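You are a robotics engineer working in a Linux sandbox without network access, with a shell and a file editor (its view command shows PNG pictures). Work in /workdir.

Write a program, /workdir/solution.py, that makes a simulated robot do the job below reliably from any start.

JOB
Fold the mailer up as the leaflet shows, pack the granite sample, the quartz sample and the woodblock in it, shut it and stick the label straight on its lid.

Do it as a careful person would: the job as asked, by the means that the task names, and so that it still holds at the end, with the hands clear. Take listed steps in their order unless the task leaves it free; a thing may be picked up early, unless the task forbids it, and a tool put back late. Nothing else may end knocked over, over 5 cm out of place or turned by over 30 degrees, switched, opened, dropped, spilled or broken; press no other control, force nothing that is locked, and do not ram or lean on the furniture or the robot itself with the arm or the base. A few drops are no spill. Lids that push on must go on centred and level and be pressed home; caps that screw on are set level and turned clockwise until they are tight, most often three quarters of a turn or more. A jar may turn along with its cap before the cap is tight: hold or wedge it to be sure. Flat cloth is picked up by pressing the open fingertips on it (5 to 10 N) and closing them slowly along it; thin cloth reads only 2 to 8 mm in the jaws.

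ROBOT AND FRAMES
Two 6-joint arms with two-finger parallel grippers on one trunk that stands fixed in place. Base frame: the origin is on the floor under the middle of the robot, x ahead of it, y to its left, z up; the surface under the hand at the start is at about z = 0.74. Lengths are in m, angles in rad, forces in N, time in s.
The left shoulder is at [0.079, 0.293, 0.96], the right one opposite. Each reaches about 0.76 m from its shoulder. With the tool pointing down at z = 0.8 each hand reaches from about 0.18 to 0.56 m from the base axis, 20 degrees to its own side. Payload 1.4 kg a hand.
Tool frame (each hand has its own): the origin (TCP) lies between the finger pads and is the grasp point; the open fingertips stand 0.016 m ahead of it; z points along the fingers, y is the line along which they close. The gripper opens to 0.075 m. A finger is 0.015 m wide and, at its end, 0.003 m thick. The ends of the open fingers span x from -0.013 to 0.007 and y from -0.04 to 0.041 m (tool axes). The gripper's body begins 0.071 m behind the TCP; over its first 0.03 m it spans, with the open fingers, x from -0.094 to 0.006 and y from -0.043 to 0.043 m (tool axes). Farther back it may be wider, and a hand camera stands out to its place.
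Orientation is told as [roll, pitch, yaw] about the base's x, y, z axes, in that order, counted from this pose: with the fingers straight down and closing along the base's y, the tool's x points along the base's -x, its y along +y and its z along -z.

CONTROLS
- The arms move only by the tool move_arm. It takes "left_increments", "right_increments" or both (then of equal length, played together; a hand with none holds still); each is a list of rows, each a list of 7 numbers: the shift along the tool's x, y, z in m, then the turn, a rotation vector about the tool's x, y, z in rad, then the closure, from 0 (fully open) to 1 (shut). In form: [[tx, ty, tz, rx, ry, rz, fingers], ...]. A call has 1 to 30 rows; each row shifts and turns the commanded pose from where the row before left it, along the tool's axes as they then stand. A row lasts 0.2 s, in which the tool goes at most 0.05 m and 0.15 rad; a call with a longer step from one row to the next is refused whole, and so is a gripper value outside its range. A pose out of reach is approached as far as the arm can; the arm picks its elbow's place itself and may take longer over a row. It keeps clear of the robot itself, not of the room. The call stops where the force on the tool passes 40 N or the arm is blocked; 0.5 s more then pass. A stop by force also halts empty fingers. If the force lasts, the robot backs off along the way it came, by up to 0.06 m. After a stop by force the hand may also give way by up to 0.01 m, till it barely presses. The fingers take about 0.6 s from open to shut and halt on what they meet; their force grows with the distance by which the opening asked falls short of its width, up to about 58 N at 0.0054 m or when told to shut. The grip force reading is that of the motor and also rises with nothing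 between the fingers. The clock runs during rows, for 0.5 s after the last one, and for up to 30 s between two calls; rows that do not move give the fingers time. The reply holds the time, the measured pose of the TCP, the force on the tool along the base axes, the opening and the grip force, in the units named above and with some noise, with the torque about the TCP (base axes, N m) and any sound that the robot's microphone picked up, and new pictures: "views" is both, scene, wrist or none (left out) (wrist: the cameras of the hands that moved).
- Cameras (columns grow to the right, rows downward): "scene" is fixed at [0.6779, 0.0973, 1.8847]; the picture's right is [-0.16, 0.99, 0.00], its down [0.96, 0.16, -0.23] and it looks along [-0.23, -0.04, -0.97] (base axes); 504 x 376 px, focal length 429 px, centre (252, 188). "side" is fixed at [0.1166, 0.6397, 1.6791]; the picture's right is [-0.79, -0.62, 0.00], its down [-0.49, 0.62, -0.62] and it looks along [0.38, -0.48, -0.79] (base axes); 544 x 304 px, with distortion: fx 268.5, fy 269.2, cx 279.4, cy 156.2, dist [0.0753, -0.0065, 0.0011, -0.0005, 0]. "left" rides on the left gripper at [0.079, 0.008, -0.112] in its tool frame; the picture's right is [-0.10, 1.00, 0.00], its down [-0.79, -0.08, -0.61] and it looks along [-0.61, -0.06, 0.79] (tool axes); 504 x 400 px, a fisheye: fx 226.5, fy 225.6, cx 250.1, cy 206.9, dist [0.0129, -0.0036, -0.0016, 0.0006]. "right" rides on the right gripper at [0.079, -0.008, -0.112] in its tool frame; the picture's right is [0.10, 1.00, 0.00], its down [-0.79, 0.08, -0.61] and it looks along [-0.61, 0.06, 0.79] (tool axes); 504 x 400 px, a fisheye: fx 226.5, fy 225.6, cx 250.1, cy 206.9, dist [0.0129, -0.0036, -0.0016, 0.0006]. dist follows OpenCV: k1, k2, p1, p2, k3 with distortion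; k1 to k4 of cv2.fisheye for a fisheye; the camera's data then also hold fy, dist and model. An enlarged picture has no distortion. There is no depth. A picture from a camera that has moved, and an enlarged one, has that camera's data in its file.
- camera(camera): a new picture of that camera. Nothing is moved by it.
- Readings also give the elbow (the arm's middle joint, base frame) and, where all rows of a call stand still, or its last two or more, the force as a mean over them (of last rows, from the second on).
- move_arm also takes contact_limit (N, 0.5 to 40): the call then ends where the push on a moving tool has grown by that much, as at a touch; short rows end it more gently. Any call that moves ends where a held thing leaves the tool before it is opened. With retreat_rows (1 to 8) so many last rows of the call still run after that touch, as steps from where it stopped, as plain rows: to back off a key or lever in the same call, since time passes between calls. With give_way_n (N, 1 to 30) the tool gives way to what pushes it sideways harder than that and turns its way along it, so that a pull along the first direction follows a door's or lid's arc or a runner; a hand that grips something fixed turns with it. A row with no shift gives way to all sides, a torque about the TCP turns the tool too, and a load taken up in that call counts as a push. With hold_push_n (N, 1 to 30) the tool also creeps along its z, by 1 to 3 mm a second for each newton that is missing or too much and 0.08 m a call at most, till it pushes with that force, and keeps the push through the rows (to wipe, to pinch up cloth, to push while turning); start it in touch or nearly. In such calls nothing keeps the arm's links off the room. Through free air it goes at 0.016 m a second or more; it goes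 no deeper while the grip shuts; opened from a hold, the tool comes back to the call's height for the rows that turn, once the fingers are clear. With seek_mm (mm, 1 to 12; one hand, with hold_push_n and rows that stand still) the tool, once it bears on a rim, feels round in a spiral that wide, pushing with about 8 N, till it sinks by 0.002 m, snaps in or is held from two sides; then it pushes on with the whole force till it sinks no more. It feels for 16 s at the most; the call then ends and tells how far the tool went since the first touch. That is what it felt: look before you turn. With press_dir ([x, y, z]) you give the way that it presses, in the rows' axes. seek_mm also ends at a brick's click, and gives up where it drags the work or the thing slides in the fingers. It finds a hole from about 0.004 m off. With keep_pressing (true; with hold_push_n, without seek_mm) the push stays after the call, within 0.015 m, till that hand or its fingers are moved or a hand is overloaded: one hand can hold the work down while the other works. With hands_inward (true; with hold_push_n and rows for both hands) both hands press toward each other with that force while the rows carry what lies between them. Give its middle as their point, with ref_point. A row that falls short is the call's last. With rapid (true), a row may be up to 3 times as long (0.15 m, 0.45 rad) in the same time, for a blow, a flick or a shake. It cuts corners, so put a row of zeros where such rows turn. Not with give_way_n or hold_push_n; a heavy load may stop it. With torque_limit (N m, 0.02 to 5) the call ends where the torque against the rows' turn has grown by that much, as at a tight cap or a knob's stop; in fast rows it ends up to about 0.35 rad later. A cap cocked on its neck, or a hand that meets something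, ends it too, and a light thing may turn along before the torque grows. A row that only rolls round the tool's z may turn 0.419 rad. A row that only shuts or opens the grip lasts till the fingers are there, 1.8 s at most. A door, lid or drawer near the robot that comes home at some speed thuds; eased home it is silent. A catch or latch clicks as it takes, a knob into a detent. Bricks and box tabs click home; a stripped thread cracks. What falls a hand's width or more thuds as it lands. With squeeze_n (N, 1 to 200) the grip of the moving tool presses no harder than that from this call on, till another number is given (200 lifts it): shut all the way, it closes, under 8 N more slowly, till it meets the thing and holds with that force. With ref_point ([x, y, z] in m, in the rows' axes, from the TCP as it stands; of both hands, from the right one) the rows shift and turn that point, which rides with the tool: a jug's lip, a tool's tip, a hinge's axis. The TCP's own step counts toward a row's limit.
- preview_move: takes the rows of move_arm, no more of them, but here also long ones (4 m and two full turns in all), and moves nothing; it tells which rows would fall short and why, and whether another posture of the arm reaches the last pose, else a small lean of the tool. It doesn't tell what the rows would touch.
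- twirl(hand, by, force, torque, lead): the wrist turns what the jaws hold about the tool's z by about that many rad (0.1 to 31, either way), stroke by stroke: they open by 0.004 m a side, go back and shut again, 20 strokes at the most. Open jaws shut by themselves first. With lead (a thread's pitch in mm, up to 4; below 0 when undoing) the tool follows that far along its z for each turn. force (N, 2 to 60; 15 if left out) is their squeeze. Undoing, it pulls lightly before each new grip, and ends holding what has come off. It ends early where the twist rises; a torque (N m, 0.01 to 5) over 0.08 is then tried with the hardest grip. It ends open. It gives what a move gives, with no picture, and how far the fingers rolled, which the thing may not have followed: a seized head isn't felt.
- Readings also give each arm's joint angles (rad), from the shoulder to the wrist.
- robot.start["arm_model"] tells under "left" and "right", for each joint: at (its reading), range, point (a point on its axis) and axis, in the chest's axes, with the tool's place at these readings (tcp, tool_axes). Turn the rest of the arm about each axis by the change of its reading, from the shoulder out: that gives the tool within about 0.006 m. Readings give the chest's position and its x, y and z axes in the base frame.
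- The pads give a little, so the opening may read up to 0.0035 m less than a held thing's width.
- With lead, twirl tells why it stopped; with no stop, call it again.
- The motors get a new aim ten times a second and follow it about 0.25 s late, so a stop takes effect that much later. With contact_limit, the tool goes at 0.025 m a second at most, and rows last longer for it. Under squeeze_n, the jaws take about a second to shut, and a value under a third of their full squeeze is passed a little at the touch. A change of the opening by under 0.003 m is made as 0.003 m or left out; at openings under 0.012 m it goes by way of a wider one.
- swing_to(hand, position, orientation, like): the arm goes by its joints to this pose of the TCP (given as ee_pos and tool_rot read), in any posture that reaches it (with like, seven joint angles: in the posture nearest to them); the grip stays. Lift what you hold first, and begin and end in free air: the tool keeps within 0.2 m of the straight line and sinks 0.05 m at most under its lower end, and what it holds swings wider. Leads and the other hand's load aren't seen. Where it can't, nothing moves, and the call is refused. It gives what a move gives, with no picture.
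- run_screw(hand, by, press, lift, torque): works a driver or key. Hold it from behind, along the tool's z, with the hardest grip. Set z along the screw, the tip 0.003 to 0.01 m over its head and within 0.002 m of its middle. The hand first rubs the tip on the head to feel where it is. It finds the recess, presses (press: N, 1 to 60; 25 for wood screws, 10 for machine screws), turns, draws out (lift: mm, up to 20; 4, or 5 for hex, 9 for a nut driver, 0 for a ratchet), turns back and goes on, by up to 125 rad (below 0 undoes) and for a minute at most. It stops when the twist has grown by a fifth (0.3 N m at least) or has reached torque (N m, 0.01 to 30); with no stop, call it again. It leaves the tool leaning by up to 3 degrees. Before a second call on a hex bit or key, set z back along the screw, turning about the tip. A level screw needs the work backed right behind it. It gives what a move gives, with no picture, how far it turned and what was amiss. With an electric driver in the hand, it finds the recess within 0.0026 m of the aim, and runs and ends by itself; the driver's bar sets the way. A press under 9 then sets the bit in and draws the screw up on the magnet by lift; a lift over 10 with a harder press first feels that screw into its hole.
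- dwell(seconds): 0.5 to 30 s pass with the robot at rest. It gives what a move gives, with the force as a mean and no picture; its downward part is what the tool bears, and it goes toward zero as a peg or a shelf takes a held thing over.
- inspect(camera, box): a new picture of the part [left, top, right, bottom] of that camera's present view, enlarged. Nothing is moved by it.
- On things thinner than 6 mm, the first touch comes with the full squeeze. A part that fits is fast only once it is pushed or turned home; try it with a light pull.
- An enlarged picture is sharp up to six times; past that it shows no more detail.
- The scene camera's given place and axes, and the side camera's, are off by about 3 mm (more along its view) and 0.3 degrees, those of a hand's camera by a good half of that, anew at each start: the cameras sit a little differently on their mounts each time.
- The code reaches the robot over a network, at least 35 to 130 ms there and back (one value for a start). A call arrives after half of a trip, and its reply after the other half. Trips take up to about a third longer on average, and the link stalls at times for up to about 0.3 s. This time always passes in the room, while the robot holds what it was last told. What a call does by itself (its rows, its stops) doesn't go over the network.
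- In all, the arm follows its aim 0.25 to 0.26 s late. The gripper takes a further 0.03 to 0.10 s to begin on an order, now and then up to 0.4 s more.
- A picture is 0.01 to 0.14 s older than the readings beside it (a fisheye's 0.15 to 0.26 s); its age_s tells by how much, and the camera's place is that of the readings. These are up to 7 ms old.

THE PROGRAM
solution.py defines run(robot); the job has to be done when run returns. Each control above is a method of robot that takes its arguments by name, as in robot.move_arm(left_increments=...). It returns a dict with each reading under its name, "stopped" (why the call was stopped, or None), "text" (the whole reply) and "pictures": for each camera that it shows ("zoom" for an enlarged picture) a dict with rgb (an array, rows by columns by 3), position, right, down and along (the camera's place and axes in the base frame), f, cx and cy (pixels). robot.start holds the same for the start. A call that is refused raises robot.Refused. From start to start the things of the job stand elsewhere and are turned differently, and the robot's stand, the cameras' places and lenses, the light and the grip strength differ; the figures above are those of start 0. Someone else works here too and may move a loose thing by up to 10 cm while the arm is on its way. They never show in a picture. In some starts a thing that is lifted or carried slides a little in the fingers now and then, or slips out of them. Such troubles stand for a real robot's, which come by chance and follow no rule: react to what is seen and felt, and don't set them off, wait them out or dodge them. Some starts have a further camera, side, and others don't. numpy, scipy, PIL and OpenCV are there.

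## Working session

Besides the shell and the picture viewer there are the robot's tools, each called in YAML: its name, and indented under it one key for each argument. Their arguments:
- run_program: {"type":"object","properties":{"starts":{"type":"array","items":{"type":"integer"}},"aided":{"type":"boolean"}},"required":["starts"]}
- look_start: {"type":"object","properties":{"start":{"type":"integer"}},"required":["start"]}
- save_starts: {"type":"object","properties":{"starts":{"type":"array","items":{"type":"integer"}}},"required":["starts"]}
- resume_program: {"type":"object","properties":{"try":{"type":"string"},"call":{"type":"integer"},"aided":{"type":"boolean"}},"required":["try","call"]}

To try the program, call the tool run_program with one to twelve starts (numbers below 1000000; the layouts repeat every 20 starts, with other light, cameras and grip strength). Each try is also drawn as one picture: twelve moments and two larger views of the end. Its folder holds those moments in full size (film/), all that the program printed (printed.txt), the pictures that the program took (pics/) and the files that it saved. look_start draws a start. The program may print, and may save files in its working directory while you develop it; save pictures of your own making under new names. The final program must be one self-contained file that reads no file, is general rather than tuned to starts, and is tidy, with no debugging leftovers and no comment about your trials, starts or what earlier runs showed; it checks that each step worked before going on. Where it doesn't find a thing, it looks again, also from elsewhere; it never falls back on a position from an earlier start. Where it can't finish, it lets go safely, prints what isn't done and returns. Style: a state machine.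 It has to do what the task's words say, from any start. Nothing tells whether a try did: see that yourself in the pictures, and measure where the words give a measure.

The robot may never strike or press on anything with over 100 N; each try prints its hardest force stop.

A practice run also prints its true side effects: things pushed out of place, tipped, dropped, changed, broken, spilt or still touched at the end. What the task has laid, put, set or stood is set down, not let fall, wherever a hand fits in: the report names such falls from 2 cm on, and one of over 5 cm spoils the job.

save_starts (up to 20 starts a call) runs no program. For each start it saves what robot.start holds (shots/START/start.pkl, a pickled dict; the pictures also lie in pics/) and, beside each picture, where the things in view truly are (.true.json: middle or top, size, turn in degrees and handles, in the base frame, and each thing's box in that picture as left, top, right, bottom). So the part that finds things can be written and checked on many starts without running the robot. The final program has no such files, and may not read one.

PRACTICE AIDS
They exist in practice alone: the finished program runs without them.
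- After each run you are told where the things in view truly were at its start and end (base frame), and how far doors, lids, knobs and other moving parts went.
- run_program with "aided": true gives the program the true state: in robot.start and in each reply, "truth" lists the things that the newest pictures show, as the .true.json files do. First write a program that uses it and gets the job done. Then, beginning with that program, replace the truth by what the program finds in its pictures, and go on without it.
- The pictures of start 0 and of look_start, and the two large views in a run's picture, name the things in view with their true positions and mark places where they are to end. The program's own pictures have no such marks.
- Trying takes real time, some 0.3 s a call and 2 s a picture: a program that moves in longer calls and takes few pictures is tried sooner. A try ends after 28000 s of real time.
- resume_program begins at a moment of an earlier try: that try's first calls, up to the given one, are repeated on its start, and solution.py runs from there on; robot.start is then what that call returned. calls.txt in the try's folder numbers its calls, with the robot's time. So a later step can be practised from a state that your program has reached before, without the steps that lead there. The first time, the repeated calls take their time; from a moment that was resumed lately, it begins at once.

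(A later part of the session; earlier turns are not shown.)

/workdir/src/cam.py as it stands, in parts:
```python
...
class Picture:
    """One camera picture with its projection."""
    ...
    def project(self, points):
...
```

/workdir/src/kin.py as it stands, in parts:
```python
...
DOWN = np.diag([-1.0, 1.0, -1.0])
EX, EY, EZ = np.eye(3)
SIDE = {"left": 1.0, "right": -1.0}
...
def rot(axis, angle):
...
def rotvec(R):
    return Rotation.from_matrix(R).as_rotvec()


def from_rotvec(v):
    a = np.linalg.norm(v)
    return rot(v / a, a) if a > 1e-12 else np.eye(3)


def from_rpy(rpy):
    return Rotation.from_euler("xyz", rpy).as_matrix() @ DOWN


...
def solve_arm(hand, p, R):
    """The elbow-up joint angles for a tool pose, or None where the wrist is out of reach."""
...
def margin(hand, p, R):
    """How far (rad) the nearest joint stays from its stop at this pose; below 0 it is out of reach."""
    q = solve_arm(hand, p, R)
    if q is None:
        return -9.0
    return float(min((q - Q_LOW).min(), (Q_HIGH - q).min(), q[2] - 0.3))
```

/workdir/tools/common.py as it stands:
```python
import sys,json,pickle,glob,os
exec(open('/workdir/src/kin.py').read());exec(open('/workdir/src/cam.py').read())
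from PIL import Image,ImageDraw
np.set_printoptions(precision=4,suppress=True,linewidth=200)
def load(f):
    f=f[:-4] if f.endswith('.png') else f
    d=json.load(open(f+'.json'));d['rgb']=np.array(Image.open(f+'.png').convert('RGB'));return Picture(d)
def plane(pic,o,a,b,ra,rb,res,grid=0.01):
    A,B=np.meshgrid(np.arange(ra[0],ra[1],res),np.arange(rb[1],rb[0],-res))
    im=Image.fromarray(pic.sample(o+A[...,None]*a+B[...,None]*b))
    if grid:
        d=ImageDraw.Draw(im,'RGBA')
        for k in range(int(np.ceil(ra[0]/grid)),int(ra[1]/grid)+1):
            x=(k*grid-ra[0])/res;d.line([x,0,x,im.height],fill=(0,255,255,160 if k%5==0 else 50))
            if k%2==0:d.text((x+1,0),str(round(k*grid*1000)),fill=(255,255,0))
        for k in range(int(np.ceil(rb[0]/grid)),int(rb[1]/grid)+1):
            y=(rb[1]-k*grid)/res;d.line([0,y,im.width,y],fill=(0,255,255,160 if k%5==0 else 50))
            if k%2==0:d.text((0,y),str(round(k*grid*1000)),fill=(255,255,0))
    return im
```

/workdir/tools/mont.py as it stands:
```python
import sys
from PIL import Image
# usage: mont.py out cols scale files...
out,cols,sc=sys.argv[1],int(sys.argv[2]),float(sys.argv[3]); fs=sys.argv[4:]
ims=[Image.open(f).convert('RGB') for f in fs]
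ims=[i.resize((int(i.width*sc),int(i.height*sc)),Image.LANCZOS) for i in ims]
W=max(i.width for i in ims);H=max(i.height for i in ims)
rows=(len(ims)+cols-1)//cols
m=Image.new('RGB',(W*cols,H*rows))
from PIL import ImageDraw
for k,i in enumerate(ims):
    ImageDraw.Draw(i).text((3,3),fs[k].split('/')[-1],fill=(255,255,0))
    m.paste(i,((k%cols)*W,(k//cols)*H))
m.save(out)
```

View /workdir/view/a.png

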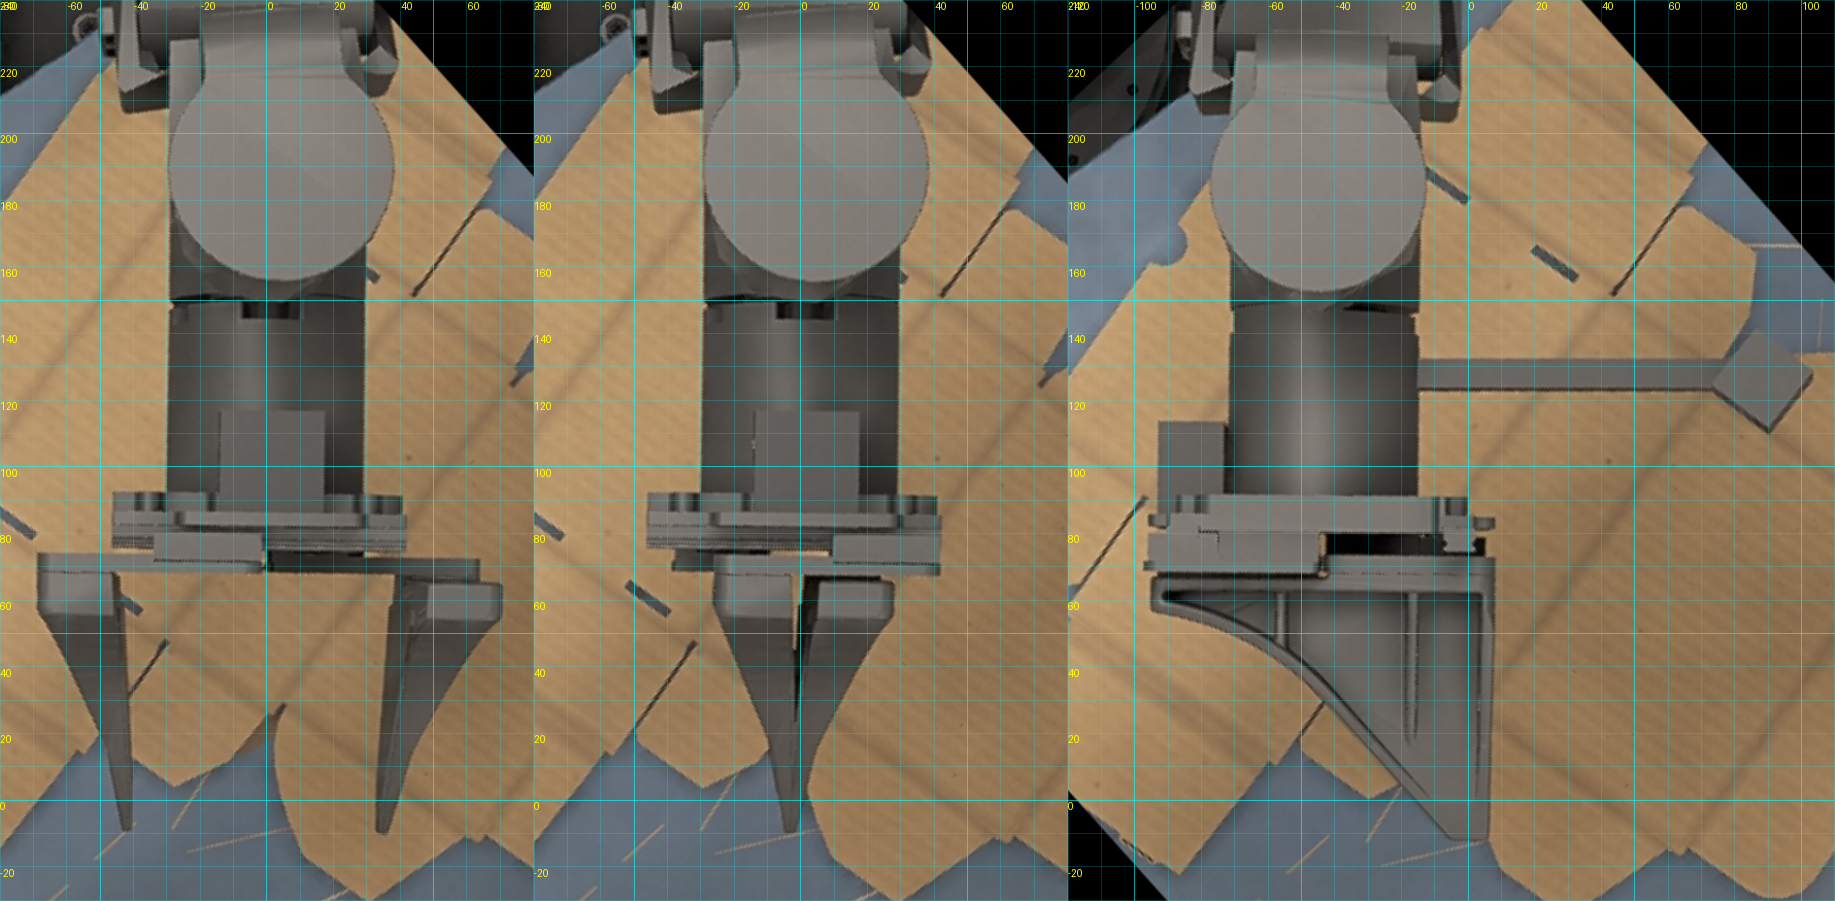

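```bash
cd /workdir
cat > exp/base.py <<'EOF'
import json
np.set_printoptions(precision=4,suppress=True,linewidth=200)
LOG=open('log.txt','w')
def log(*a): print(*a,file=LOG,flush=True)
def pitch_tool(heading, tilt=0.0, lean=0.0):
    """tool pointing down, -x of tool along heading (deg); tilt>0 tips the fingers toward heading; lean>0 tips them to heading's left"""
    return rot(EZ,math.radians(heading))@rot(EY,-math.radians(tilt))@rot(EX,math.radians(lean))@DOWN
class Rig:
    def __init__(s,robot):
        s.robot=robot;s.r=robot.start
        s.cmd={h:s.pose(h) for h in SIDE};s.grip={h:1-s.r[h+'_width']/0.075 for h in SIDE}
        s.grip={h:min(1,max(0,round(g,2))) for h,g in s.grip.items()}
        s.n=0
    def pose(s,h):
        return np.array(s.r[h+'_ee_pos']),from_rpy(s.r[h+'_tool_rot'])
    def tip(s,h):
        p,R=s.pose(h);return p+0.016*R[:,2]
    def ctip(s,h):
        p,R=s.cmd[h];return p+0.016*R[:,2]
    def force(s,h): return np.array(s.r.get(h+'_mean force',s.r[h+'_wrist_force']))
    def rows(s,h,way,step,turn):
        p,R=s.cmd[h];g=s.grip[h];out=[]
        for w in way:
            R1=R if w[1] is None else w[1];p1=np.array(w[0])-0.016*R1[:,2];g1=w[2] if len(w)>2 else g
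            t0=p+0.016*R[:,2];t1=np.array(w[0]);rv=rotvec(R.T@R1)
            n=max(1,math.ceil(max(np.linalg.norm(p1-p)/step,np.linalg.norm(rv)/turn)))
            for k in range(1,n+1):
                Rk=R@from_rotvec(rv*k/n);out.append((t0+(t1-t0)*k/n-0.016*Rk[:,2],Rk,g+(g1-g)*k/n))
            p,R,g=p1,R1,g1
        return out
    def move(s,step=0.03,turn=0.12,rest=0,opts={},**ways):
        seq={h:s.rows(h,w,step,turn) for h,w in ways.items()}
        n=max(len(v) for v in seq.values())+rest
        for h in seq:
            for p,R,g in seq[h]:
                if margin(h,p,R)<0: log('UNREACH',h,p,solve_arm(h,p,R));break
            seq[h]+= [seq[h][-1]]*(n-len(seq[h]))
        for i in range(0,n,30):
            args={}
            for h in seq:
                rows=[]
                for p,R,g in seq[h][i:i+30]:
                    p0,R0=s.cmd[h];rows.append([*map(float,R0.T@(p-p0)),*map(float,rotvec(R0.T@R)),float(min(1,max(0,g)))]);s.cmd[h]=(p,R);s.grip[h]=g
                args[h+'_increments']=rows
            s.r=s.robot.move_arm(**args,**opts);s.n+=1
            for k in s.r:
                if 'sound' in k or 'hear' in k: log('SOUND',k,s.r[k])
            if s.r['stopped']:
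                log('STOP',s.r['stopped'])
                for h in seq: s.cmd[h]=s.pose(h)
                return False
        return True
    def show(s,tag,h):
        log(tag,'#%d t=%.1f'%(s.n,s.r['t']),h,'cmd',s.ctip(h),'err',np.round((s.tip(h)-s.ctip(h))*1000,1),'rerr',np.round(np.degrees(rotvec(s.pose(h)[1]@s.cmd[h][1].T)),1),'F',np.round(s.force(h),1),'w',s.r[h+'_width'])
    def pic(s,c):
        r=s.robot.camera(camera=c);s.n+=1;s.truth={e['name']:e for e in r.get('truth',[])};return Picture(r['pictures'][c])
    def zoom(s,p,half,c='scene'):
        pic=Picture(s.robot.start['pictures'][c]) if c in s.robot.start.get('pictures',{}) else s.pic(c)
        u,v=pic.project(p);k=half*pic.f[0]/np.linalg.norm(p-pic.position)
        H,W=pic.rgb.shape[:2]
        r=s.robot.inspect(camera=c,box=[int(max(0,u-k*1.34)),int(max(0,v-k)),int(min(W,u+k*1.34)),int(min(H,v+k))]);s.n+=1
        s.truth={e['name']:e for e in r.get('truth',[])};return Picture(r['pictures']['zoom'])
    def angles(s,tag=''):
        m=s.truth.get('mailer',{})
        log(tag,'#%d'%s.n,m.get('centre'),m.get('yaw'),m.get('tilt'),{''.join(w[0] for w in n.split()[1:]):e['now'] for n,e in s.truth.items() if 'now' in e})
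    def frame(s):
        m=s.truth['mailer'];s.c=np.array(m['centre'][:2]+[0.74]);s.yaw=m['yaw'];s.M=rot(EZ,math.radians(s.yaw))
    def at(s,u,v,w): return s.c+s.M@np.array([u,v,w])*0.001
EOF
cat > exp/e2.py <<'EOF'
def run(robot):
    g=Rig(robot)
    g.move(left=[([0.25,0.5,0.95],pitch_tool(0),1)],right=[([0.25,-0.45,0.95],pitch_tool(0),1)])
    g.pic('scene');g.frame()
    for u,v in [(0,80),(-120,-30),(120,-30),(-80,180),(80,180)]: g.zoom(g.at(u,v,0),0.25 if u==0 else 0.12)
    H=g.yaw+90
    # left presses floor
    RL=pitch_tool(H-60)
    g.move(left=[(g.at(-60,30,100),RL),(g.at(-60,30,20),RL)]);g.show('L',"left")
    g.pic('left')
    for z in [14,10,7,4,2,0,-2,-4,-6,-8,-10]:
        g.move(left=[(g.at(-60,30,z),RL)],rest=2);g.show('L%d'%z,'left')
    RR=pitch_tool(H+90)
    g.move(right=[(g.at(50,-135,100),RR),(g.at(50,-135,20),RR)]);g.show('R',"right")
    g.pic('right')
    for z in [14,10,7,4,2,0,-2,-4]:
        g.move(right=[(g.at(50,-135,z),RR)],rest=2);g.show('R%d'%z,'right')
    g.pic('right');g.angles()
EOF
cat src/kin.py src/cam.py exp/base.py exp/e2.py > solution.py
```

```text
(no output)
```

run_program:
  starts: [2]
  aided: true

```text
start 2: the program ran to its end; ended at 35 s after 31 calls; force stops 0; side effects: sample box is still touched; picture: runs/004_start2/film.png
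truly, at the start (base frame, m): mailer middle [0.415, 0.061, 0.741], turned -70.0 degrees; granite sample middle [0.54, 0.474, 0.749], turned 45.0 degrees; mailer inside top [0.418, 0.063, 0.743], turned -70.0 degrees; quartz sample middle [0.612, 0.324, 0.749], turned 15.0 degrees; woodblock middle [0.342, -0.261, 0.749], turned -23.0 degrees; label middle [0.596, -0.253, 0.815], turned -88.0 degrees; mailer right front ear middle [0.373, -0.088, 0.741], turned to -0.0 degrees (shut 90.0, open 0.0); mailer front wall middle [0.33, 0.031, 0.741], turned to 0.0 degrees (shut 90.0, open 0.0); mailer right outer wall middle [0.46, -0.066, 0.741], turned to -0.0 degrees (shut 90.0, open 0.0); mailer right wall top middle [0.472, -0.099, 0.741], turned to 0.0 degrees (shut 90.0, open 0.0); mailer right inner wall middle [0.484, -0.131, 0.741], turned to 0.0 degrees (shut 90.0, open 0.0); mailer right back ear middle [0.541, -0.027, 0.741], turned to 0.0 degrees (shut 90.0, open 0.0); mailer left front ear middle [0.288, 0.15, 0.741], turned to -0.0 degrees (shut 90.0, open 0.0); mailer back wall middle [0.5, 0.092, 0.741], turned to -0.0 degrees (shut 90.0, open 0.0); mailer left inner wall middle [0.345, 0.253, 0.741], turned to 0.0 degrees (shut 90.0, open 0.0); mailer left outer wall middle [0.369, 0.188, 0.741], turned to -0.0 degrees (shut 90.0, open 0.0)
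truly, at the end (base frame, m): mailer middle [0.415, 0.061, 0.741], turned -70.0 degrees; granite sample middle [0.54, 0.474, 0.749], turned 45.0 degrees; mailer inside top [0.418, 0.063, 0.743], turned -70.0 degrees; quartz sample middle [0.612, 0.324, 0.749], turned 15.0 degrees; woodblock middle [0.342, -0.261, 0.749], turned -23.0 degrees; label middle [0.596, -0.253, 0.815], turned -88.0 degrees; mailer front wall middle [0.33, 0.031, 0.742], turned to 0.0 degrees (shut 90.0, open 0.0); mailer left outer wall middle [0.369, 0.188, 0.741], turned to 0.0 degrees (shut 90.0, open 0.0); mailer back wall middle [0.5, 0.092, 0.741], turned to 0.0 degrees (shut 90.0, open 0.0); mailer left back ear middle [0.456, 0.21, 0.741], turned to 0.0 degrees (shut 90.0, open 0.0); mailer right front ear middle [0.373, -0.088, 0.742], turned to -0.0 degrees (shut 90.0, open 0.0); mailer left wall top middle [0.357, 0.221, 0.742], turned to -0.0 degrees (shut 90.0, open 0.0); mailer left front ear middle [0.288, 0.15, 0.741], turned to 0.0 degrees (shut 90.0, open 0.0); mailer left inner wall middle [0.345, 0.253, 0.742], turned to -0.0 degrees (shut 90.0, open 0.0); mailer left lid wing middle [0.545, 0.231, 0.741], turned to 0.0 degrees (shut 90.0, open 0.0); mailer lid middle [0.583, 0.122, 0.742], turned to -0.0 degrees (shut 90.0, open 0.0)
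truly, parts that move: mailer right front ear turns from 90 (shut) to 0 (open) degrees: -0 at the start, -0 to -0 on the way, -0 at the end; mailer front wall turns from 90 (shut) to 0 (open) degrees: 0 at the start, 0 to 0 on the way, 0 at the end; mailer right outer wall turns from 90 (shut) to 0 (open) degrees: -0 at the start, -0 to -0 on the way, -0 at the end; mailer right wall top turns from 90 (shut) to 0 (open) degrees: 0 at the start, 0 to 0 on the way, 0 at the end; mailer right inner wall turns from 90 (shut) to 0 (open) degrees: 0 at the start, 0 to 0 on the way, 0 at the end; mailer right back ear turns from 90 (shut) to 0 (open) degrees: 0 at the start, 0 to 0 on the way, 0 at the end; mailer left front ear turns from 90 (shut) to 0 (open) degrees: -0 at the start, -0 to -0 on the way, 0 at the end; mailer back wall turns from 90 (shut) to 0 (open) degrees: -0 at the start, -0 to -0 on the way, 0 at the end
```

```bash
cd /workdir; cat runs/004_start2/log.txt; ls runs/004_start2/pics | grep png | tr '\n' ' '; python3 - <<'EOF'
exec(open('/workdir/tools/common.py').read())
d='/workdir/runs/004_start2/'
fs=sorted(glob.glob(d+'pics/*zoom.png'))
M=rot(EZ,math.radians(-70.2));c=np.array([0.415,0.061,0.743])
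A,B=np.meshgrid(np.arange(-0.25,0.25,0.0003),np.arange(0.31,-0.135,-0.0003))
P=c+A[...,None]*M[:,0]+B[...,None]*M[:,1]
out=None
for f in fs:
    p=load(f);im=p.sample(P);m=p.sample(P,np.ones(p.rgb.shape[:2],np.float32))>0.999
    if out is None: out=im
    else: out[m]=im[m]
class F:
    def sample(s,P): return out
plane(F(),c,M[:,0],M[:,1],(-0.25,0.25),(-0.135,0.31),0.0003).save('/workdir/view/a.png')
EOF
```

```text
L #8 t=7.7 left cmd [0.4227 0.1276 0.76  ] err [ 0.7 -0.4  3.6] rerr [-0.1 -0.3  0. ] F [ 0.2 -0.4  0.6] w 0.0
L14 #10 t=8.9 left cmd [0.4227 0.1276 0.754 ] err [ 0.9 -0.4  2.7] rerr [-0.2 -0.4  0. ] F [-0.1 -0.2  0.3] w 0.0
L10 #11 t=10.1 left cmd [0.4227 0.1276 0.75  ] err [ 0.6 -0.   2.3] rerr [-0.  -0.2  0. ] F [-0.8  0.6  0.2] w 0.0
L7 #12 t=11.3 left cmd [0.4227 0.1276 0.747 ] err [0.6 0.4 2.2] rerr [-0.1 -0.3  0. ] F [-0.2 -0.2  0.6] w 0.0
L4 #13 t=12.5 left cmd [0.4227 0.1276 0.744 ] err [1.  0.  3.3] rerr [-0.2 -0.4  0. ] F [ 0.5 -0.5  0.7] w 0.0
L2 #14 t=13.7 left cmd [0.4227 0.1276 0.742 ] err [ 1.2 -0.1  3.6] rerr [-0.2 -0.4  0. ] F [-0.3  0.1  0.6] w 0.0
L0 #15 t=14.9 left cmd [0.4227 0.1276 0.74  ] err [ 0.6 -0.3  3.6] rerr [-0.2 -0.4 -0.1] F [-0.1  0.2  1.4] w 0.0
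L-2 #16 t=16.1 left cmd [0.4227 0.1276 0.738 ] err [ 0.5 -0.4  5.5] rerr [-0.2 -0.4 -0.1] F [-0.1  0.5  1.6] w 0.0
L-4 #17 t=17.3 left cmd [0.4227 0.1276 0.736 ] err [ 0.7 -0.2  7.4] rerr [-0.2 -0.4  0. ] F [-0.8  0.4  3.1] w 0.0
L-6 #18 t=18.4 left cmd [0.4227 0.1276 0.734 ] err [0.8 0.  9.2] rerr [-0.2 -0.4  0. ] F [-0.8  0.   4.3] w 0.0
L-8 #19 t=19.6 left cmd [0.4227 0.1276 0.732 ] err [ 0.7 -0.4 11.1] rerr [-0.2 -0.3 -0.1] F [-1.3  1.   4.3] w 0.0
L-10 #20 t=20.8 left cmd [0.4227 0.1276 0.73  ] err [ 0.9 -0.2 13.1] rerr [-0.1 -0.3 -0.1] F [-0.8  0.9  5.4] w 0.0
R #21 t=25.2 right cmd [ 0.3052 -0.0322  0.76  ] err [0.5 2.  3.7] rerr [ 0.5 -0.1 -0.2] F [ 0.9 -0.4  0.3] w 0.0
R14 #23 t=26.5 right cmd [ 0.3052 -0.0322  0.754 ] err [0.5 1.3 2.4] rerr [ 0.4 -0.  -0.2] F [ 0.1 -0.   0.4] w 0.0
R10 #24 t=27.7 right cmd [ 0.3052 -0.0322  0.75  ] err [0.2 0.7 1.4] rerr [ 0.3 -0.  -0.2] F [-0.4 -0.8  0.4] w 0.0
R7 #25 t=28.8 right cmd [ 0.3052 -0.0322  0.747 ] err [-0.4  0.1  0.6] rerr [ 0.3  0.1 -0.2] F [ 0.3 -0.2  0.3] w 0.0
R4 #26 t=30.0 right cmd [ 0.3052 -0.0322  0.744 ] err [0.9 0.9 1.8] rerr [ 0.5 -0.1 -0.2] F [ 0.  -0.2  0.4] w 0.0
R2 #27 t=31.2 right cmd [ 0.3052 -0.0322  0.742 ] err [0.2 0.3 1.5] rerr [ 0.4 -0.  -0.2] F [0.1 0.  0.5] w 0.0
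R0 #28 t=32.4 right cmd [ 0.3052 -0.0322  0.74  ] err [ 0.1 -0.4  1.2] rerr [ 0.3  0.1 -0.2] F [-0.6 -0.8  1.2] w 0.0
R-2 #29 t=33.6 right cmd [ 0.3052 -0.0322  0.738 ] err [ 0.1 -0.3  3.1] rerr [ 0.3  0.1 -0.2] F [-1.2 -0.2  2.8] w 0.0
R-4 #30 t=34.8 right cmd [ 0.3052 -0.0322  0.736 ] err [-0.1 -0.1  5. ] rerr [ 0.3 -0.  -0.1] F [-0.9 -0.5  3.5] w 0.0
 #31 [0.415, 0.061, 0.741] -70.0 0 {'fw': 0.0, 'low': 0.0, 'bw': 0.0, 'lbe': 0.0, 'rfe': -0.0, 'lwt': -0.0, 'lfe': 0.0, 'liw': -0.0, 'llw': 0.0, 'l': -0.0}
000_left.png 000_right.png 000_scene.png 000_side.png 002_scene.png 003_zoom.png 004_zoom.png 005_zoom.png 006_zoom.png 007_zoom.png 009_left.png 025_right.png 036_right.png 
```

View /workdir/view/a.png

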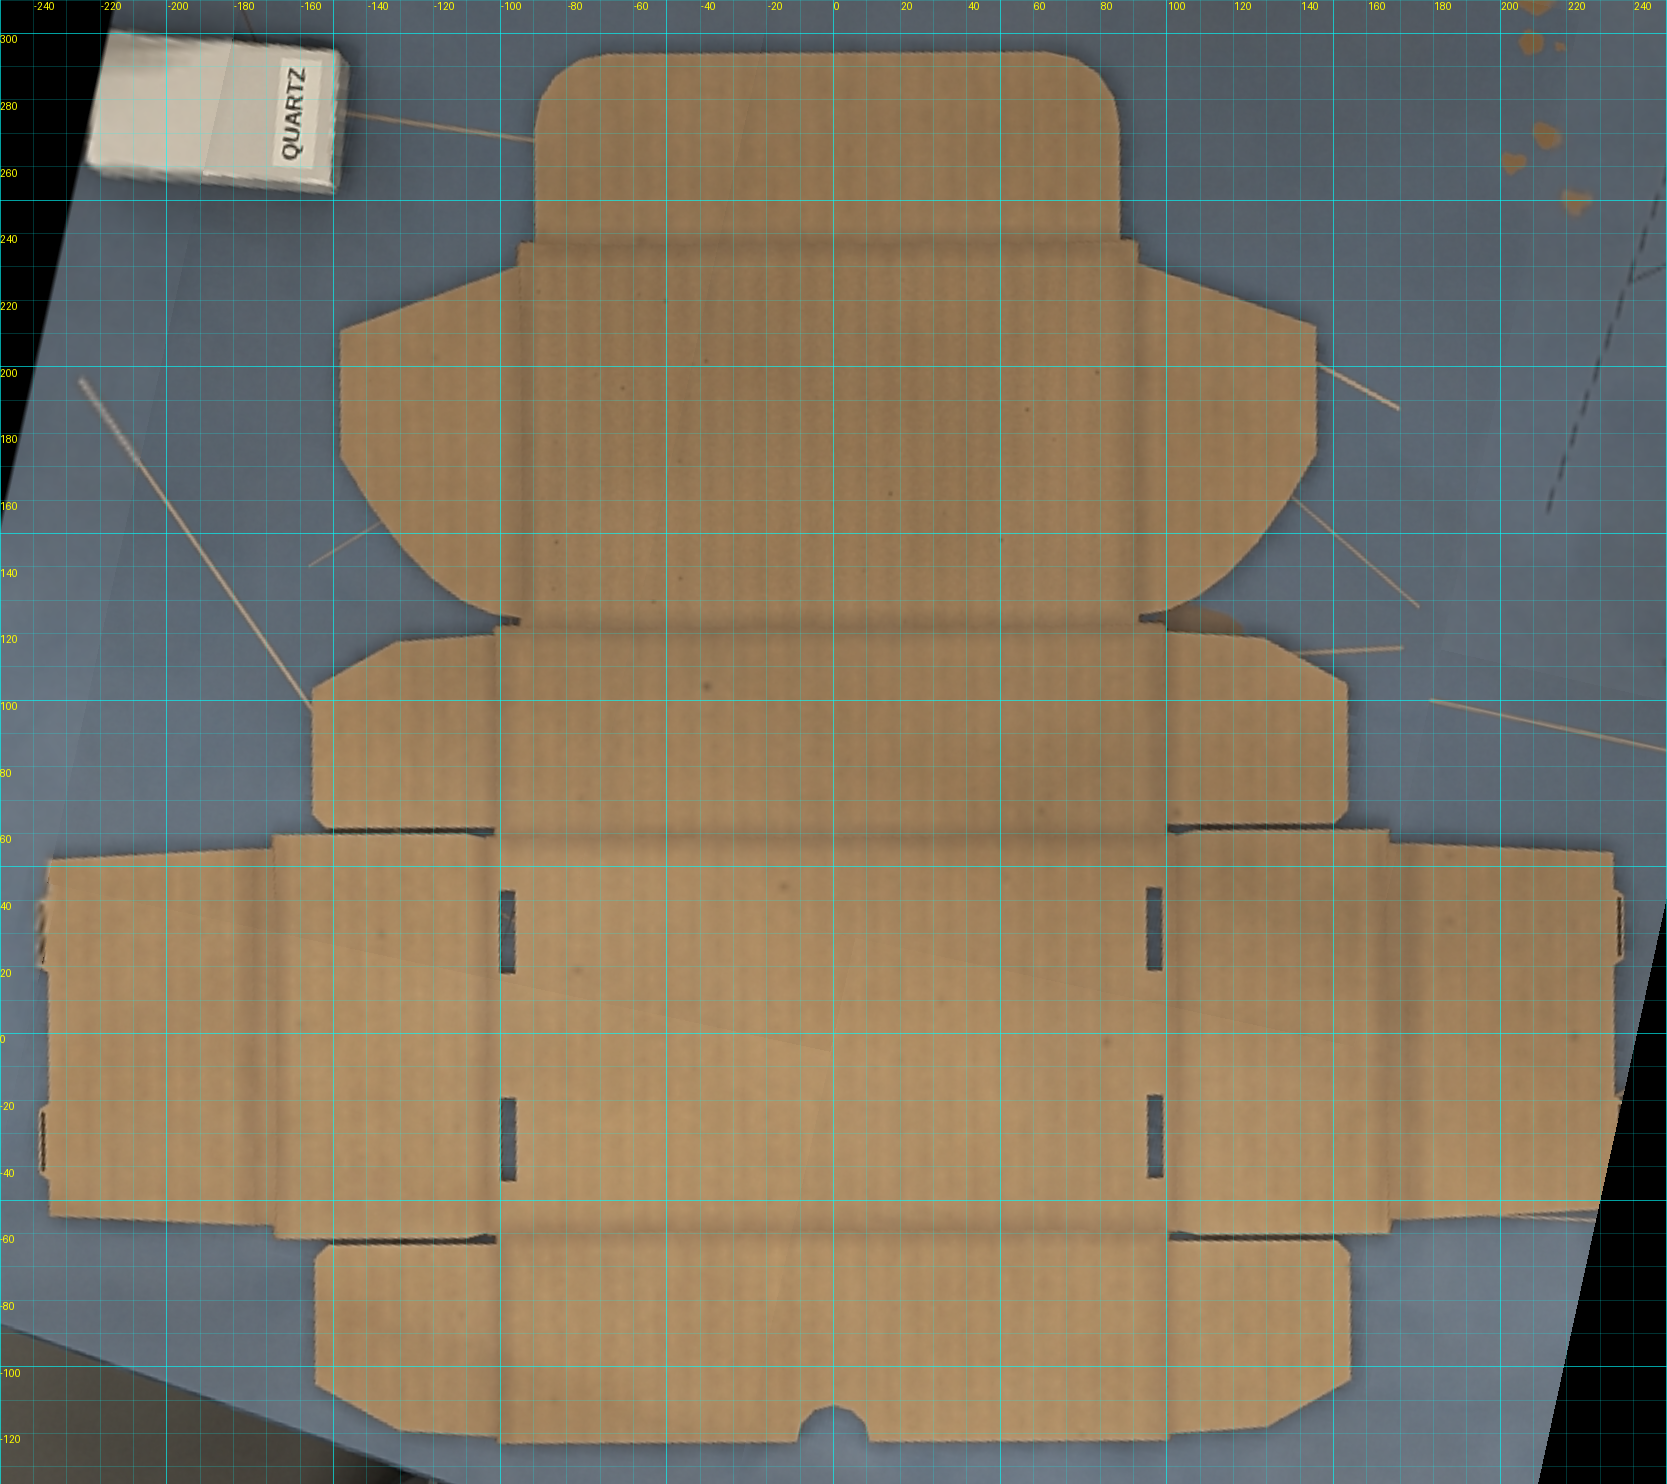

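```bash
cd /workdir
cat > exp/e3.py <<'EOF'
def run(robot):
    g=Rig(robot)
    g.truth={e['name']:e for e in robot.start['truth']};g.frame()
    H=g.yaw+90
    RL=pitch_tool(H-60);RR=pitch_tool(H+90,0,-20)
    log(RR[:,2],g.M[:,1])
    g.move(left=[(g.at(-90,40,150),RL,1),(g.at(-90,40,20),RL),(g.at(-90,40,-12),RL)],right=[(g.at(50,-135,150),RR,1),(g.at(50,-135,20),RR),(g.at(50,-135,-4),RR)],rest=2)
    g.show('L','left');g.show('R','right')
    for v in [-125,-120,-115,-110]:
        g.move(right=[(g.at(50,v,-3),RR)],step=0.005,rest=2);g.show('slide','right')
    def arc(a,r): return g.at(50,-59-r*math.cos(math.radians(a)),1.5+r*math.sin(math.radians(a)))
    for a in [5,10,20,40]:
        g.move(right=[(arc(a,51),RR)],step=0.005,rest=2);g.show('arc%d'%a,'right');g.pic('right');g.angles()
    for top in [60,90,120,140]:
        g.move(right=[(arc(a,45),RR) for a in range(40,top+1,10)],step=0.01,rest=2);g.show('arc%d'%top,'right');g.pic('right');g.angles('held')
        g.move(right=[(arc(a,45),RR) for a in range(top,29,-10)]+[(g.at(50,-135,25),RR)],step=0.01,rest=2);g.pic('right');g.angles('free')
        robot.dwell(seconds=15);g.n+=1;g.pic('right');g.angles('later')
        g.move(right=[(g.at(50,-130,10),RR),(arc(10,50),RR),(arc(25,45),RR)])
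EOF
cat src/kin.py src/cam.py exp/base.py exp/e3.py > solution.py
```

```text
(no output)
```

run_program:
  starts: [2]
  aided: true

```text
start 2: the program ran to its end; ended at 109 s after 41 calls; force stops 0; side effects: sample box is still touched; picture: runs/005_start2/film.png
truly, at the start (base frame, m): mailer middle [0.415, 0.061, 0.741], turned -70.0 degrees; granite sample middle [0.54, 0.474, 0.749], turned 45.0 degrees; mailer inside top [0.418, 0.063, 0.743], turned -70.0 degrees; quartz sample middle [0.612, 0.324, 0.749], turned 15.0 degrees; woodblock middle [0.342, -0.261, 0.749], turned -23.0 degrees; label middle [0.596, -0.253, 0.815], turned -88.0 degrees; mailer right front ear middle [0.373, -0.088, 0.741], turned to -0.0 degrees (shut 90.0, open 0.0); mailer front wall middle [0.33, 0.031, 0.741], turned to 0.0 degrees (shut 90.0, open 0.0); mailer right outer wall middle [0.46, -0.066, 0.741], turned to -0.0 degrees (shut 90.0, open 0.0); mailer right wall top middle [0.472, -0.099, 0.741], turned to 0.0 degrees (shut 90.0, open 0.0); mailer right inner wall middle [0.484, -0.131, 0.741], turned to 0.0 degrees (shut 90.0, open 0.0); mailer right back ear middle [0.541, -0.027, 0.741], turned to 0.0 degrees (shut 90.0, open 0.0); mailer left front ear middle [0.288, 0.15, 0.741], turned to -0.0 degrees (shut 90.0, open 0.0); mailer back wall middle [0.5, 0.092, 0.741], turned to -0.0 degrees (shut 90.0, open 0.0); mailer left inner wall middle [0.345, 0.253, 0.741], turned to 0.0 degrees (shut 90.0, open 0.0); mailer left outer wall middle [0.369, 0.188, 0.741], turned to -0.0 degrees (shut 90.0, open 0.0)
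truly, at the end (base frame, m): mailer middle [0.418, 0.061, 0.741], turned -68.0 degrees; granite sample middle [0.54, 0.474, 0.749], turned 45.0 degrees; mailer inside top [0.422, 0.063, 0.743], turned -68.0 degrees; quartz sample middle [0.612, 0.324, 0.749], turned 15.0 degrees; woodblock middle [0.342, -0.261, 0.749], turned -23.0 degrees; label middle [0.596, -0.253, 0.815], turned -88.0 degrees; mailer front wall middle [0.334, 0.028, 0.742], turned to -0.0 degrees (shut 90.0, open 0.0); mailer left back ear middle [0.455, 0.211, 0.742], turned to 0.0 degrees (shut 90.0, open 0.0); mailer left outer wall middle [0.369, 0.187, 0.742], turned to 0.0 degrees (shut 90.0, open 0.0); mailer left wall top middle [0.356, 0.219, 0.742], turned to -0.0 degrees (shut 90.0, open 0.0); mailer right front ear middle [0.382, -0.089, 0.742], turned to -0.0 degrees (shut 90.0, open 0.0); mailer back wall middle [0.503, 0.095, 0.741], turned to 0.0 degrees (shut 90.0, open 0.0); mailer left inner wall middle [0.343, 0.251, 0.742], turned to -0.0 degrees (shut 90.0, open 0.0); mailer left front ear middle [0.289, 0.145, 0.741], turned to 0.0 degrees (shut 90.0, open 0.0); mailer left lid wing middle [0.543, 0.235, 0.741], turned to 0.0 degrees (shut 90.0, open 0.0); mailer right outer wall middle [0.468, -0.064, 0.742], turned to -0.0 degrees (shut 90.0, open 0.0)
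truly, parts that move: mailer right front ear turns from 90 (shut) to 0 (open) degrees: -0 at the start, -0 to -0 on the way, -0 at the end; mailer front wall turns from 90 (shut) to 0 (open) degrees: 0 at the start, 0 to 0 on the way, -0 at the end; mailer right outer wall turns from 90 (shut) to 0 (open) degrees: -0 at the start, -0 to -0 on the way, -0 at the end; mailer right wall top turns from 90 (shut) to 0 (open) degrees: 0 at the start, 0 to 0 on the way, 0 at the end; mailer right inner wall turns from 90 (shut) to 0 (open) degrees: 0 at the start, 0 to 0 on the way, 0 at the end; mailer right back ear turns from 90 (shut) to 0 (open) degrees: 0 at the start, 0 to 0 on the way, 0 at the end; mailer left front ear turns from 90 (shut) to 0 (open) degrees: -0 at the start, -0 to -0 on the way, 0 at the end; mailer back wall turns from 90 (shut) to 0 (open) degrees: -0 at the start, -0 to -0 on the way, 0 at the end
```

```bash
cd /workdir; d=$(ls -d runs/* | tail -1); cat $d/log.txt; python3 tools/mont.py view/a.png 4 0.9 $(ls $d/pics/*right.png | sed -n '2,13p')
```

```text
[ 0.3214  0.117  -0.9397] [0.9397 0.342  0.    ]
L #1 t=5.6 left cmd [0.4218 0.1593 0.728 ] err [ 2.1 -1.1 15. ] rerr [-0.1 -0.4  0.2] F [-0.8  0.4  6. ] w 0.0
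R #1 t=5.6 right cmd [ 0.3052 -0.0322  0.736 ] err [-0.8  1.5  2.8] rerr [ 0.3  0.1 -0.1] F [-0.3 -0.6  1.6] w 0.0
slide #2 t=7.2 right cmd [ 0.3146 -0.0287  0.737 ] err [-2.3 -0.3  2.3] rerr [ 0.1  0.2 -0.1] F [-0.3 -0.2  0.3] w 0.0
slide #3 t=8.4 right cmd [ 0.3193 -0.027   0.737 ] err [-5.3 -1.4  1.8] rerr [-0.3  0.7  0.1] F [-2.5 -1.2  2.1] w 0.0
slide #4 t=9.6 right cmd [ 0.324  -0.0253  0.737 ] err [-9.8 -3.   1.9] rerr [-0.8  1.4  0.1] F [-3.8 -1.5  3.7] w 0.0
slide #5 t=11.0 right cmd [ 0.3287 -0.0236  0.737 ] err [-14.2  -4.8   1.6] rerr [-1.1  2.3  0.3] F [-6.  -1.8  5.8] w 0.0
arc5 #6 t=12.3 right cmd [ 0.3289 -0.0235  0.7459] err [-9.9 -6.5 -6.1] rerr [-1.1  2.1 -0.2] F [-0.8 -0.4 -0.4] w 0.0
 #7 [0.418, 0.061, 0.741] -69.0 0 {'fw': 0.0, 'lbe': 0.0, 'low': 0.0, 'lwt': -0.0, 'rfe': 0.0, 'bw': 0.0, 'liw': -0.0, 'lfe': 0.0, 'llw': 0.0, 'row': 0.0}
arc10 #8 t=13.6 right cmd [ 0.3295 -0.0233  0.7504] err [-6.3 -2.2 -4.2] rerr [-0.4  1.3  0. ] F [-0.2 -0.1 -0.7] w 0.0
 #9 [0.418, 0.061, 0.741] -68.0 0 {'fw': 0.0, 'lbe': 0.0, 'low': 0.0, 'lwt': -0.0, 'rfe': -0.0, 'bw': 0.0, 'liw': -0.0, 'lfe': 0.0, 'llw': 0.0, 'row': 0.0}
arc20 #10 t=15.1 right cmd [ 0.3316 -0.0226  0.7589] err [-3.8  0.5 -3.8] rerr [0.2 0.8 0.1] F [-0.2  0.6 -0.1] w 0.0
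 #11 [0.418, 0.061, 0.741] -68.0 0 {'fw': 0.0, 'lbe': 0.0, 'low': 0.0, 'lwt': -0.0, 'rfe': -0.0, 'bw': 0.0, 'liw': -0.0, 'lfe': 0.0, 'llw': 0.0, 'row': -0.0}
arc40 #12 t=16.9 right cmd [ 0.3399 -0.0195  0.7743] err [-2.8 -0.9 -3.6] rerr [0.1 0.7 0. ] F [ 0.1 -0.1 -0.5] w 0.0
 #13 [0.418, 0.061, 0.741] -68.0 0 {'fw': -0.0, 'lbe': 0.0, 'low': 0.0, 'lwt': -0.0, 'bw': 0.0, 'rfe': -0.0, 'liw': -0.0, 'lfe': 0.0, 'llw': 0.0, 'row': -0.0}
arc60 #14 t=18.6 right cmd [ 0.3555 -0.0139  0.7805] err [0.2 0.5 2.3] rerr [ 0.4 -0.  -0.1] F [-0.6 -0.6  0.3] w 0.0
held #15 [0.418, 0.061, 0.741] -68.0 0 {'lbe': 0.0, 'low': 0.0, 'fw': -0.0, 'lwt': -0.0, 'bw': 0.0, 'rfe': -0.0, 'liw': -0.0, 'lfe': 0.0, 'llw': 0.0, 'row': -0.0}
free #17 [0.418, 0.061, 0.741] -68.0 0 {'lbe': 0.0, 'low': 0.0, 'fw': -0.0, 'lwt': -0.0, 'bw': 0.0, 'rfe': -0.0, 'liw': -0.0, 'lfe': 0.0, 'llw': 0.0, 'l': -0.0}
later #19 [0.418, 0.061, 0.741] -68.0 0 {'lbe': 0.0, 'low': 0.0, 'fw': -0.0, 'lwt': -0.0, 'bw': 0.0, 'rfe': -0.0, 'liw': -0.0, 'lfe': 0.0, 'llw': 0.0, 'l': -0.0}
arc90 #21 t=40.6 right cmd [ 0.3767 -0.0062  0.7865] err [-0.6  0.2  1. ] rerr [ 0.3 -0.1 -0.1] F [-1.  -1.1 -0. ] w 0.0
held #22 [0.418, 0.061, 0.741] -68.0 0 {'lbe': 0.0, 'low': 0.0, 'fw': -0.0, 'lwt': -0.0, 'bw': 0.0, 'rfe': -0.0, 'liw': -0.0, 'row': -0.0, 'lfe': 0.0, 'llw': 0.0}
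free #24 [0.418, 0.061, 0.741] -68.0 0 {'lbe': 0.0, 'low': 0.0, 'fw': -0.0, 'lwt': -0.0, 'bw': 0.0, 'rfe': -0.0, 'liw': -0.0, 'lfe': 0.0, 'llw': 0.0, 'l': -0.0}
later #26 [0.418, 0.061, 0.741] -68.0 0 {'lbe': 0.0, 'low': 0.0, 'fw': -0.0, 'lwt': -0.0, 'bw': 0.0, 'rfe': -0.0, 'liw': -0.0, 'lfe': 0.0, 'llw': 0.0, 'l': -0.0}
arc120 #28 t=63.8 right cmd [0.3978 0.0015 0.7805] err [0.2 1.5 1.5] rerr [ 0.3 -0.1 -0.1] F [-1.2 -0.7  0.2] w 0.0
held #29 [0.418, 0.061, 0.741] -68.0 0 {'lbe': 0.0, 'low': 0.0, 'fw': -0.0, 'lwt': -0.0, 'bw': 0.0, 'rfe': -0.0, 'row': -0.0, 'liw': -0.0, 'lfe': 0.0, 'llw': 0.0}
free #31 [0.418, 0.061, 0.741] -68.0 0 {'lbe': 0.0, 'low': 0.0, 'fw': -0.0, 'lwt': -0.0, 'bw': 0.0, 'rfe': -0.0, 'liw': -0.0, 'lfe': 0.0, 'llw': 0.0, 'l': -0.0}
later #33 [0.418, 0.061, 0.741] -68.0 0 {'lbe': 0.0, 'low': 0.0, 'fw': -0.0, 'lwt': -0.0, 'bw': 0.0, 'rfe': -0.0, 'liw': -0.0, 'lfe': 0.0, 'llw': 0.0, 'l': -0.0}
arc140 #35 t=88.0 right cmd [0.4091 0.0056 0.7704] err [-0.3 -0.   2.1] rerr [ 0.2  0.1 -0.1] F [-1.2 -1.   0.5] w 0.0
held #36 [0.418, 0.061, 0.741] -68.0 0 {'lbe': 0.0, 'low': 0.0, 'fw': -0.0, 'lwt': -0.0, 'bw': 0.0, 'row': -0.0, 'rfe': -0.0, 'liw': -0.0, 'lfe': 0.0, 'llw': 0.0}
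free #38 [0.418, 0.061, 0.741] -68.0 0 {'lbe': 0.0, 'low': 0.0, 'fw': -0.0, 'lwt': -0.0, 'bw': 0.0, 'rfe': -0.0, 'liw': -0.0, 'lfe': 0.0, 'llw': 0.0, 'l': -0.0}
later #40 [0.418, 0.061, 0.741] -68.0 0 {'lbe': 0.0, 'low': 0.0, 'fw': -0.0, 'lwt': -0.0, 'bw': 0.0, 'rfe': -0.0, 'liw': -0.0, 'lfe': 0.0, 'llw': 0.0, 'l': -0.0}
```

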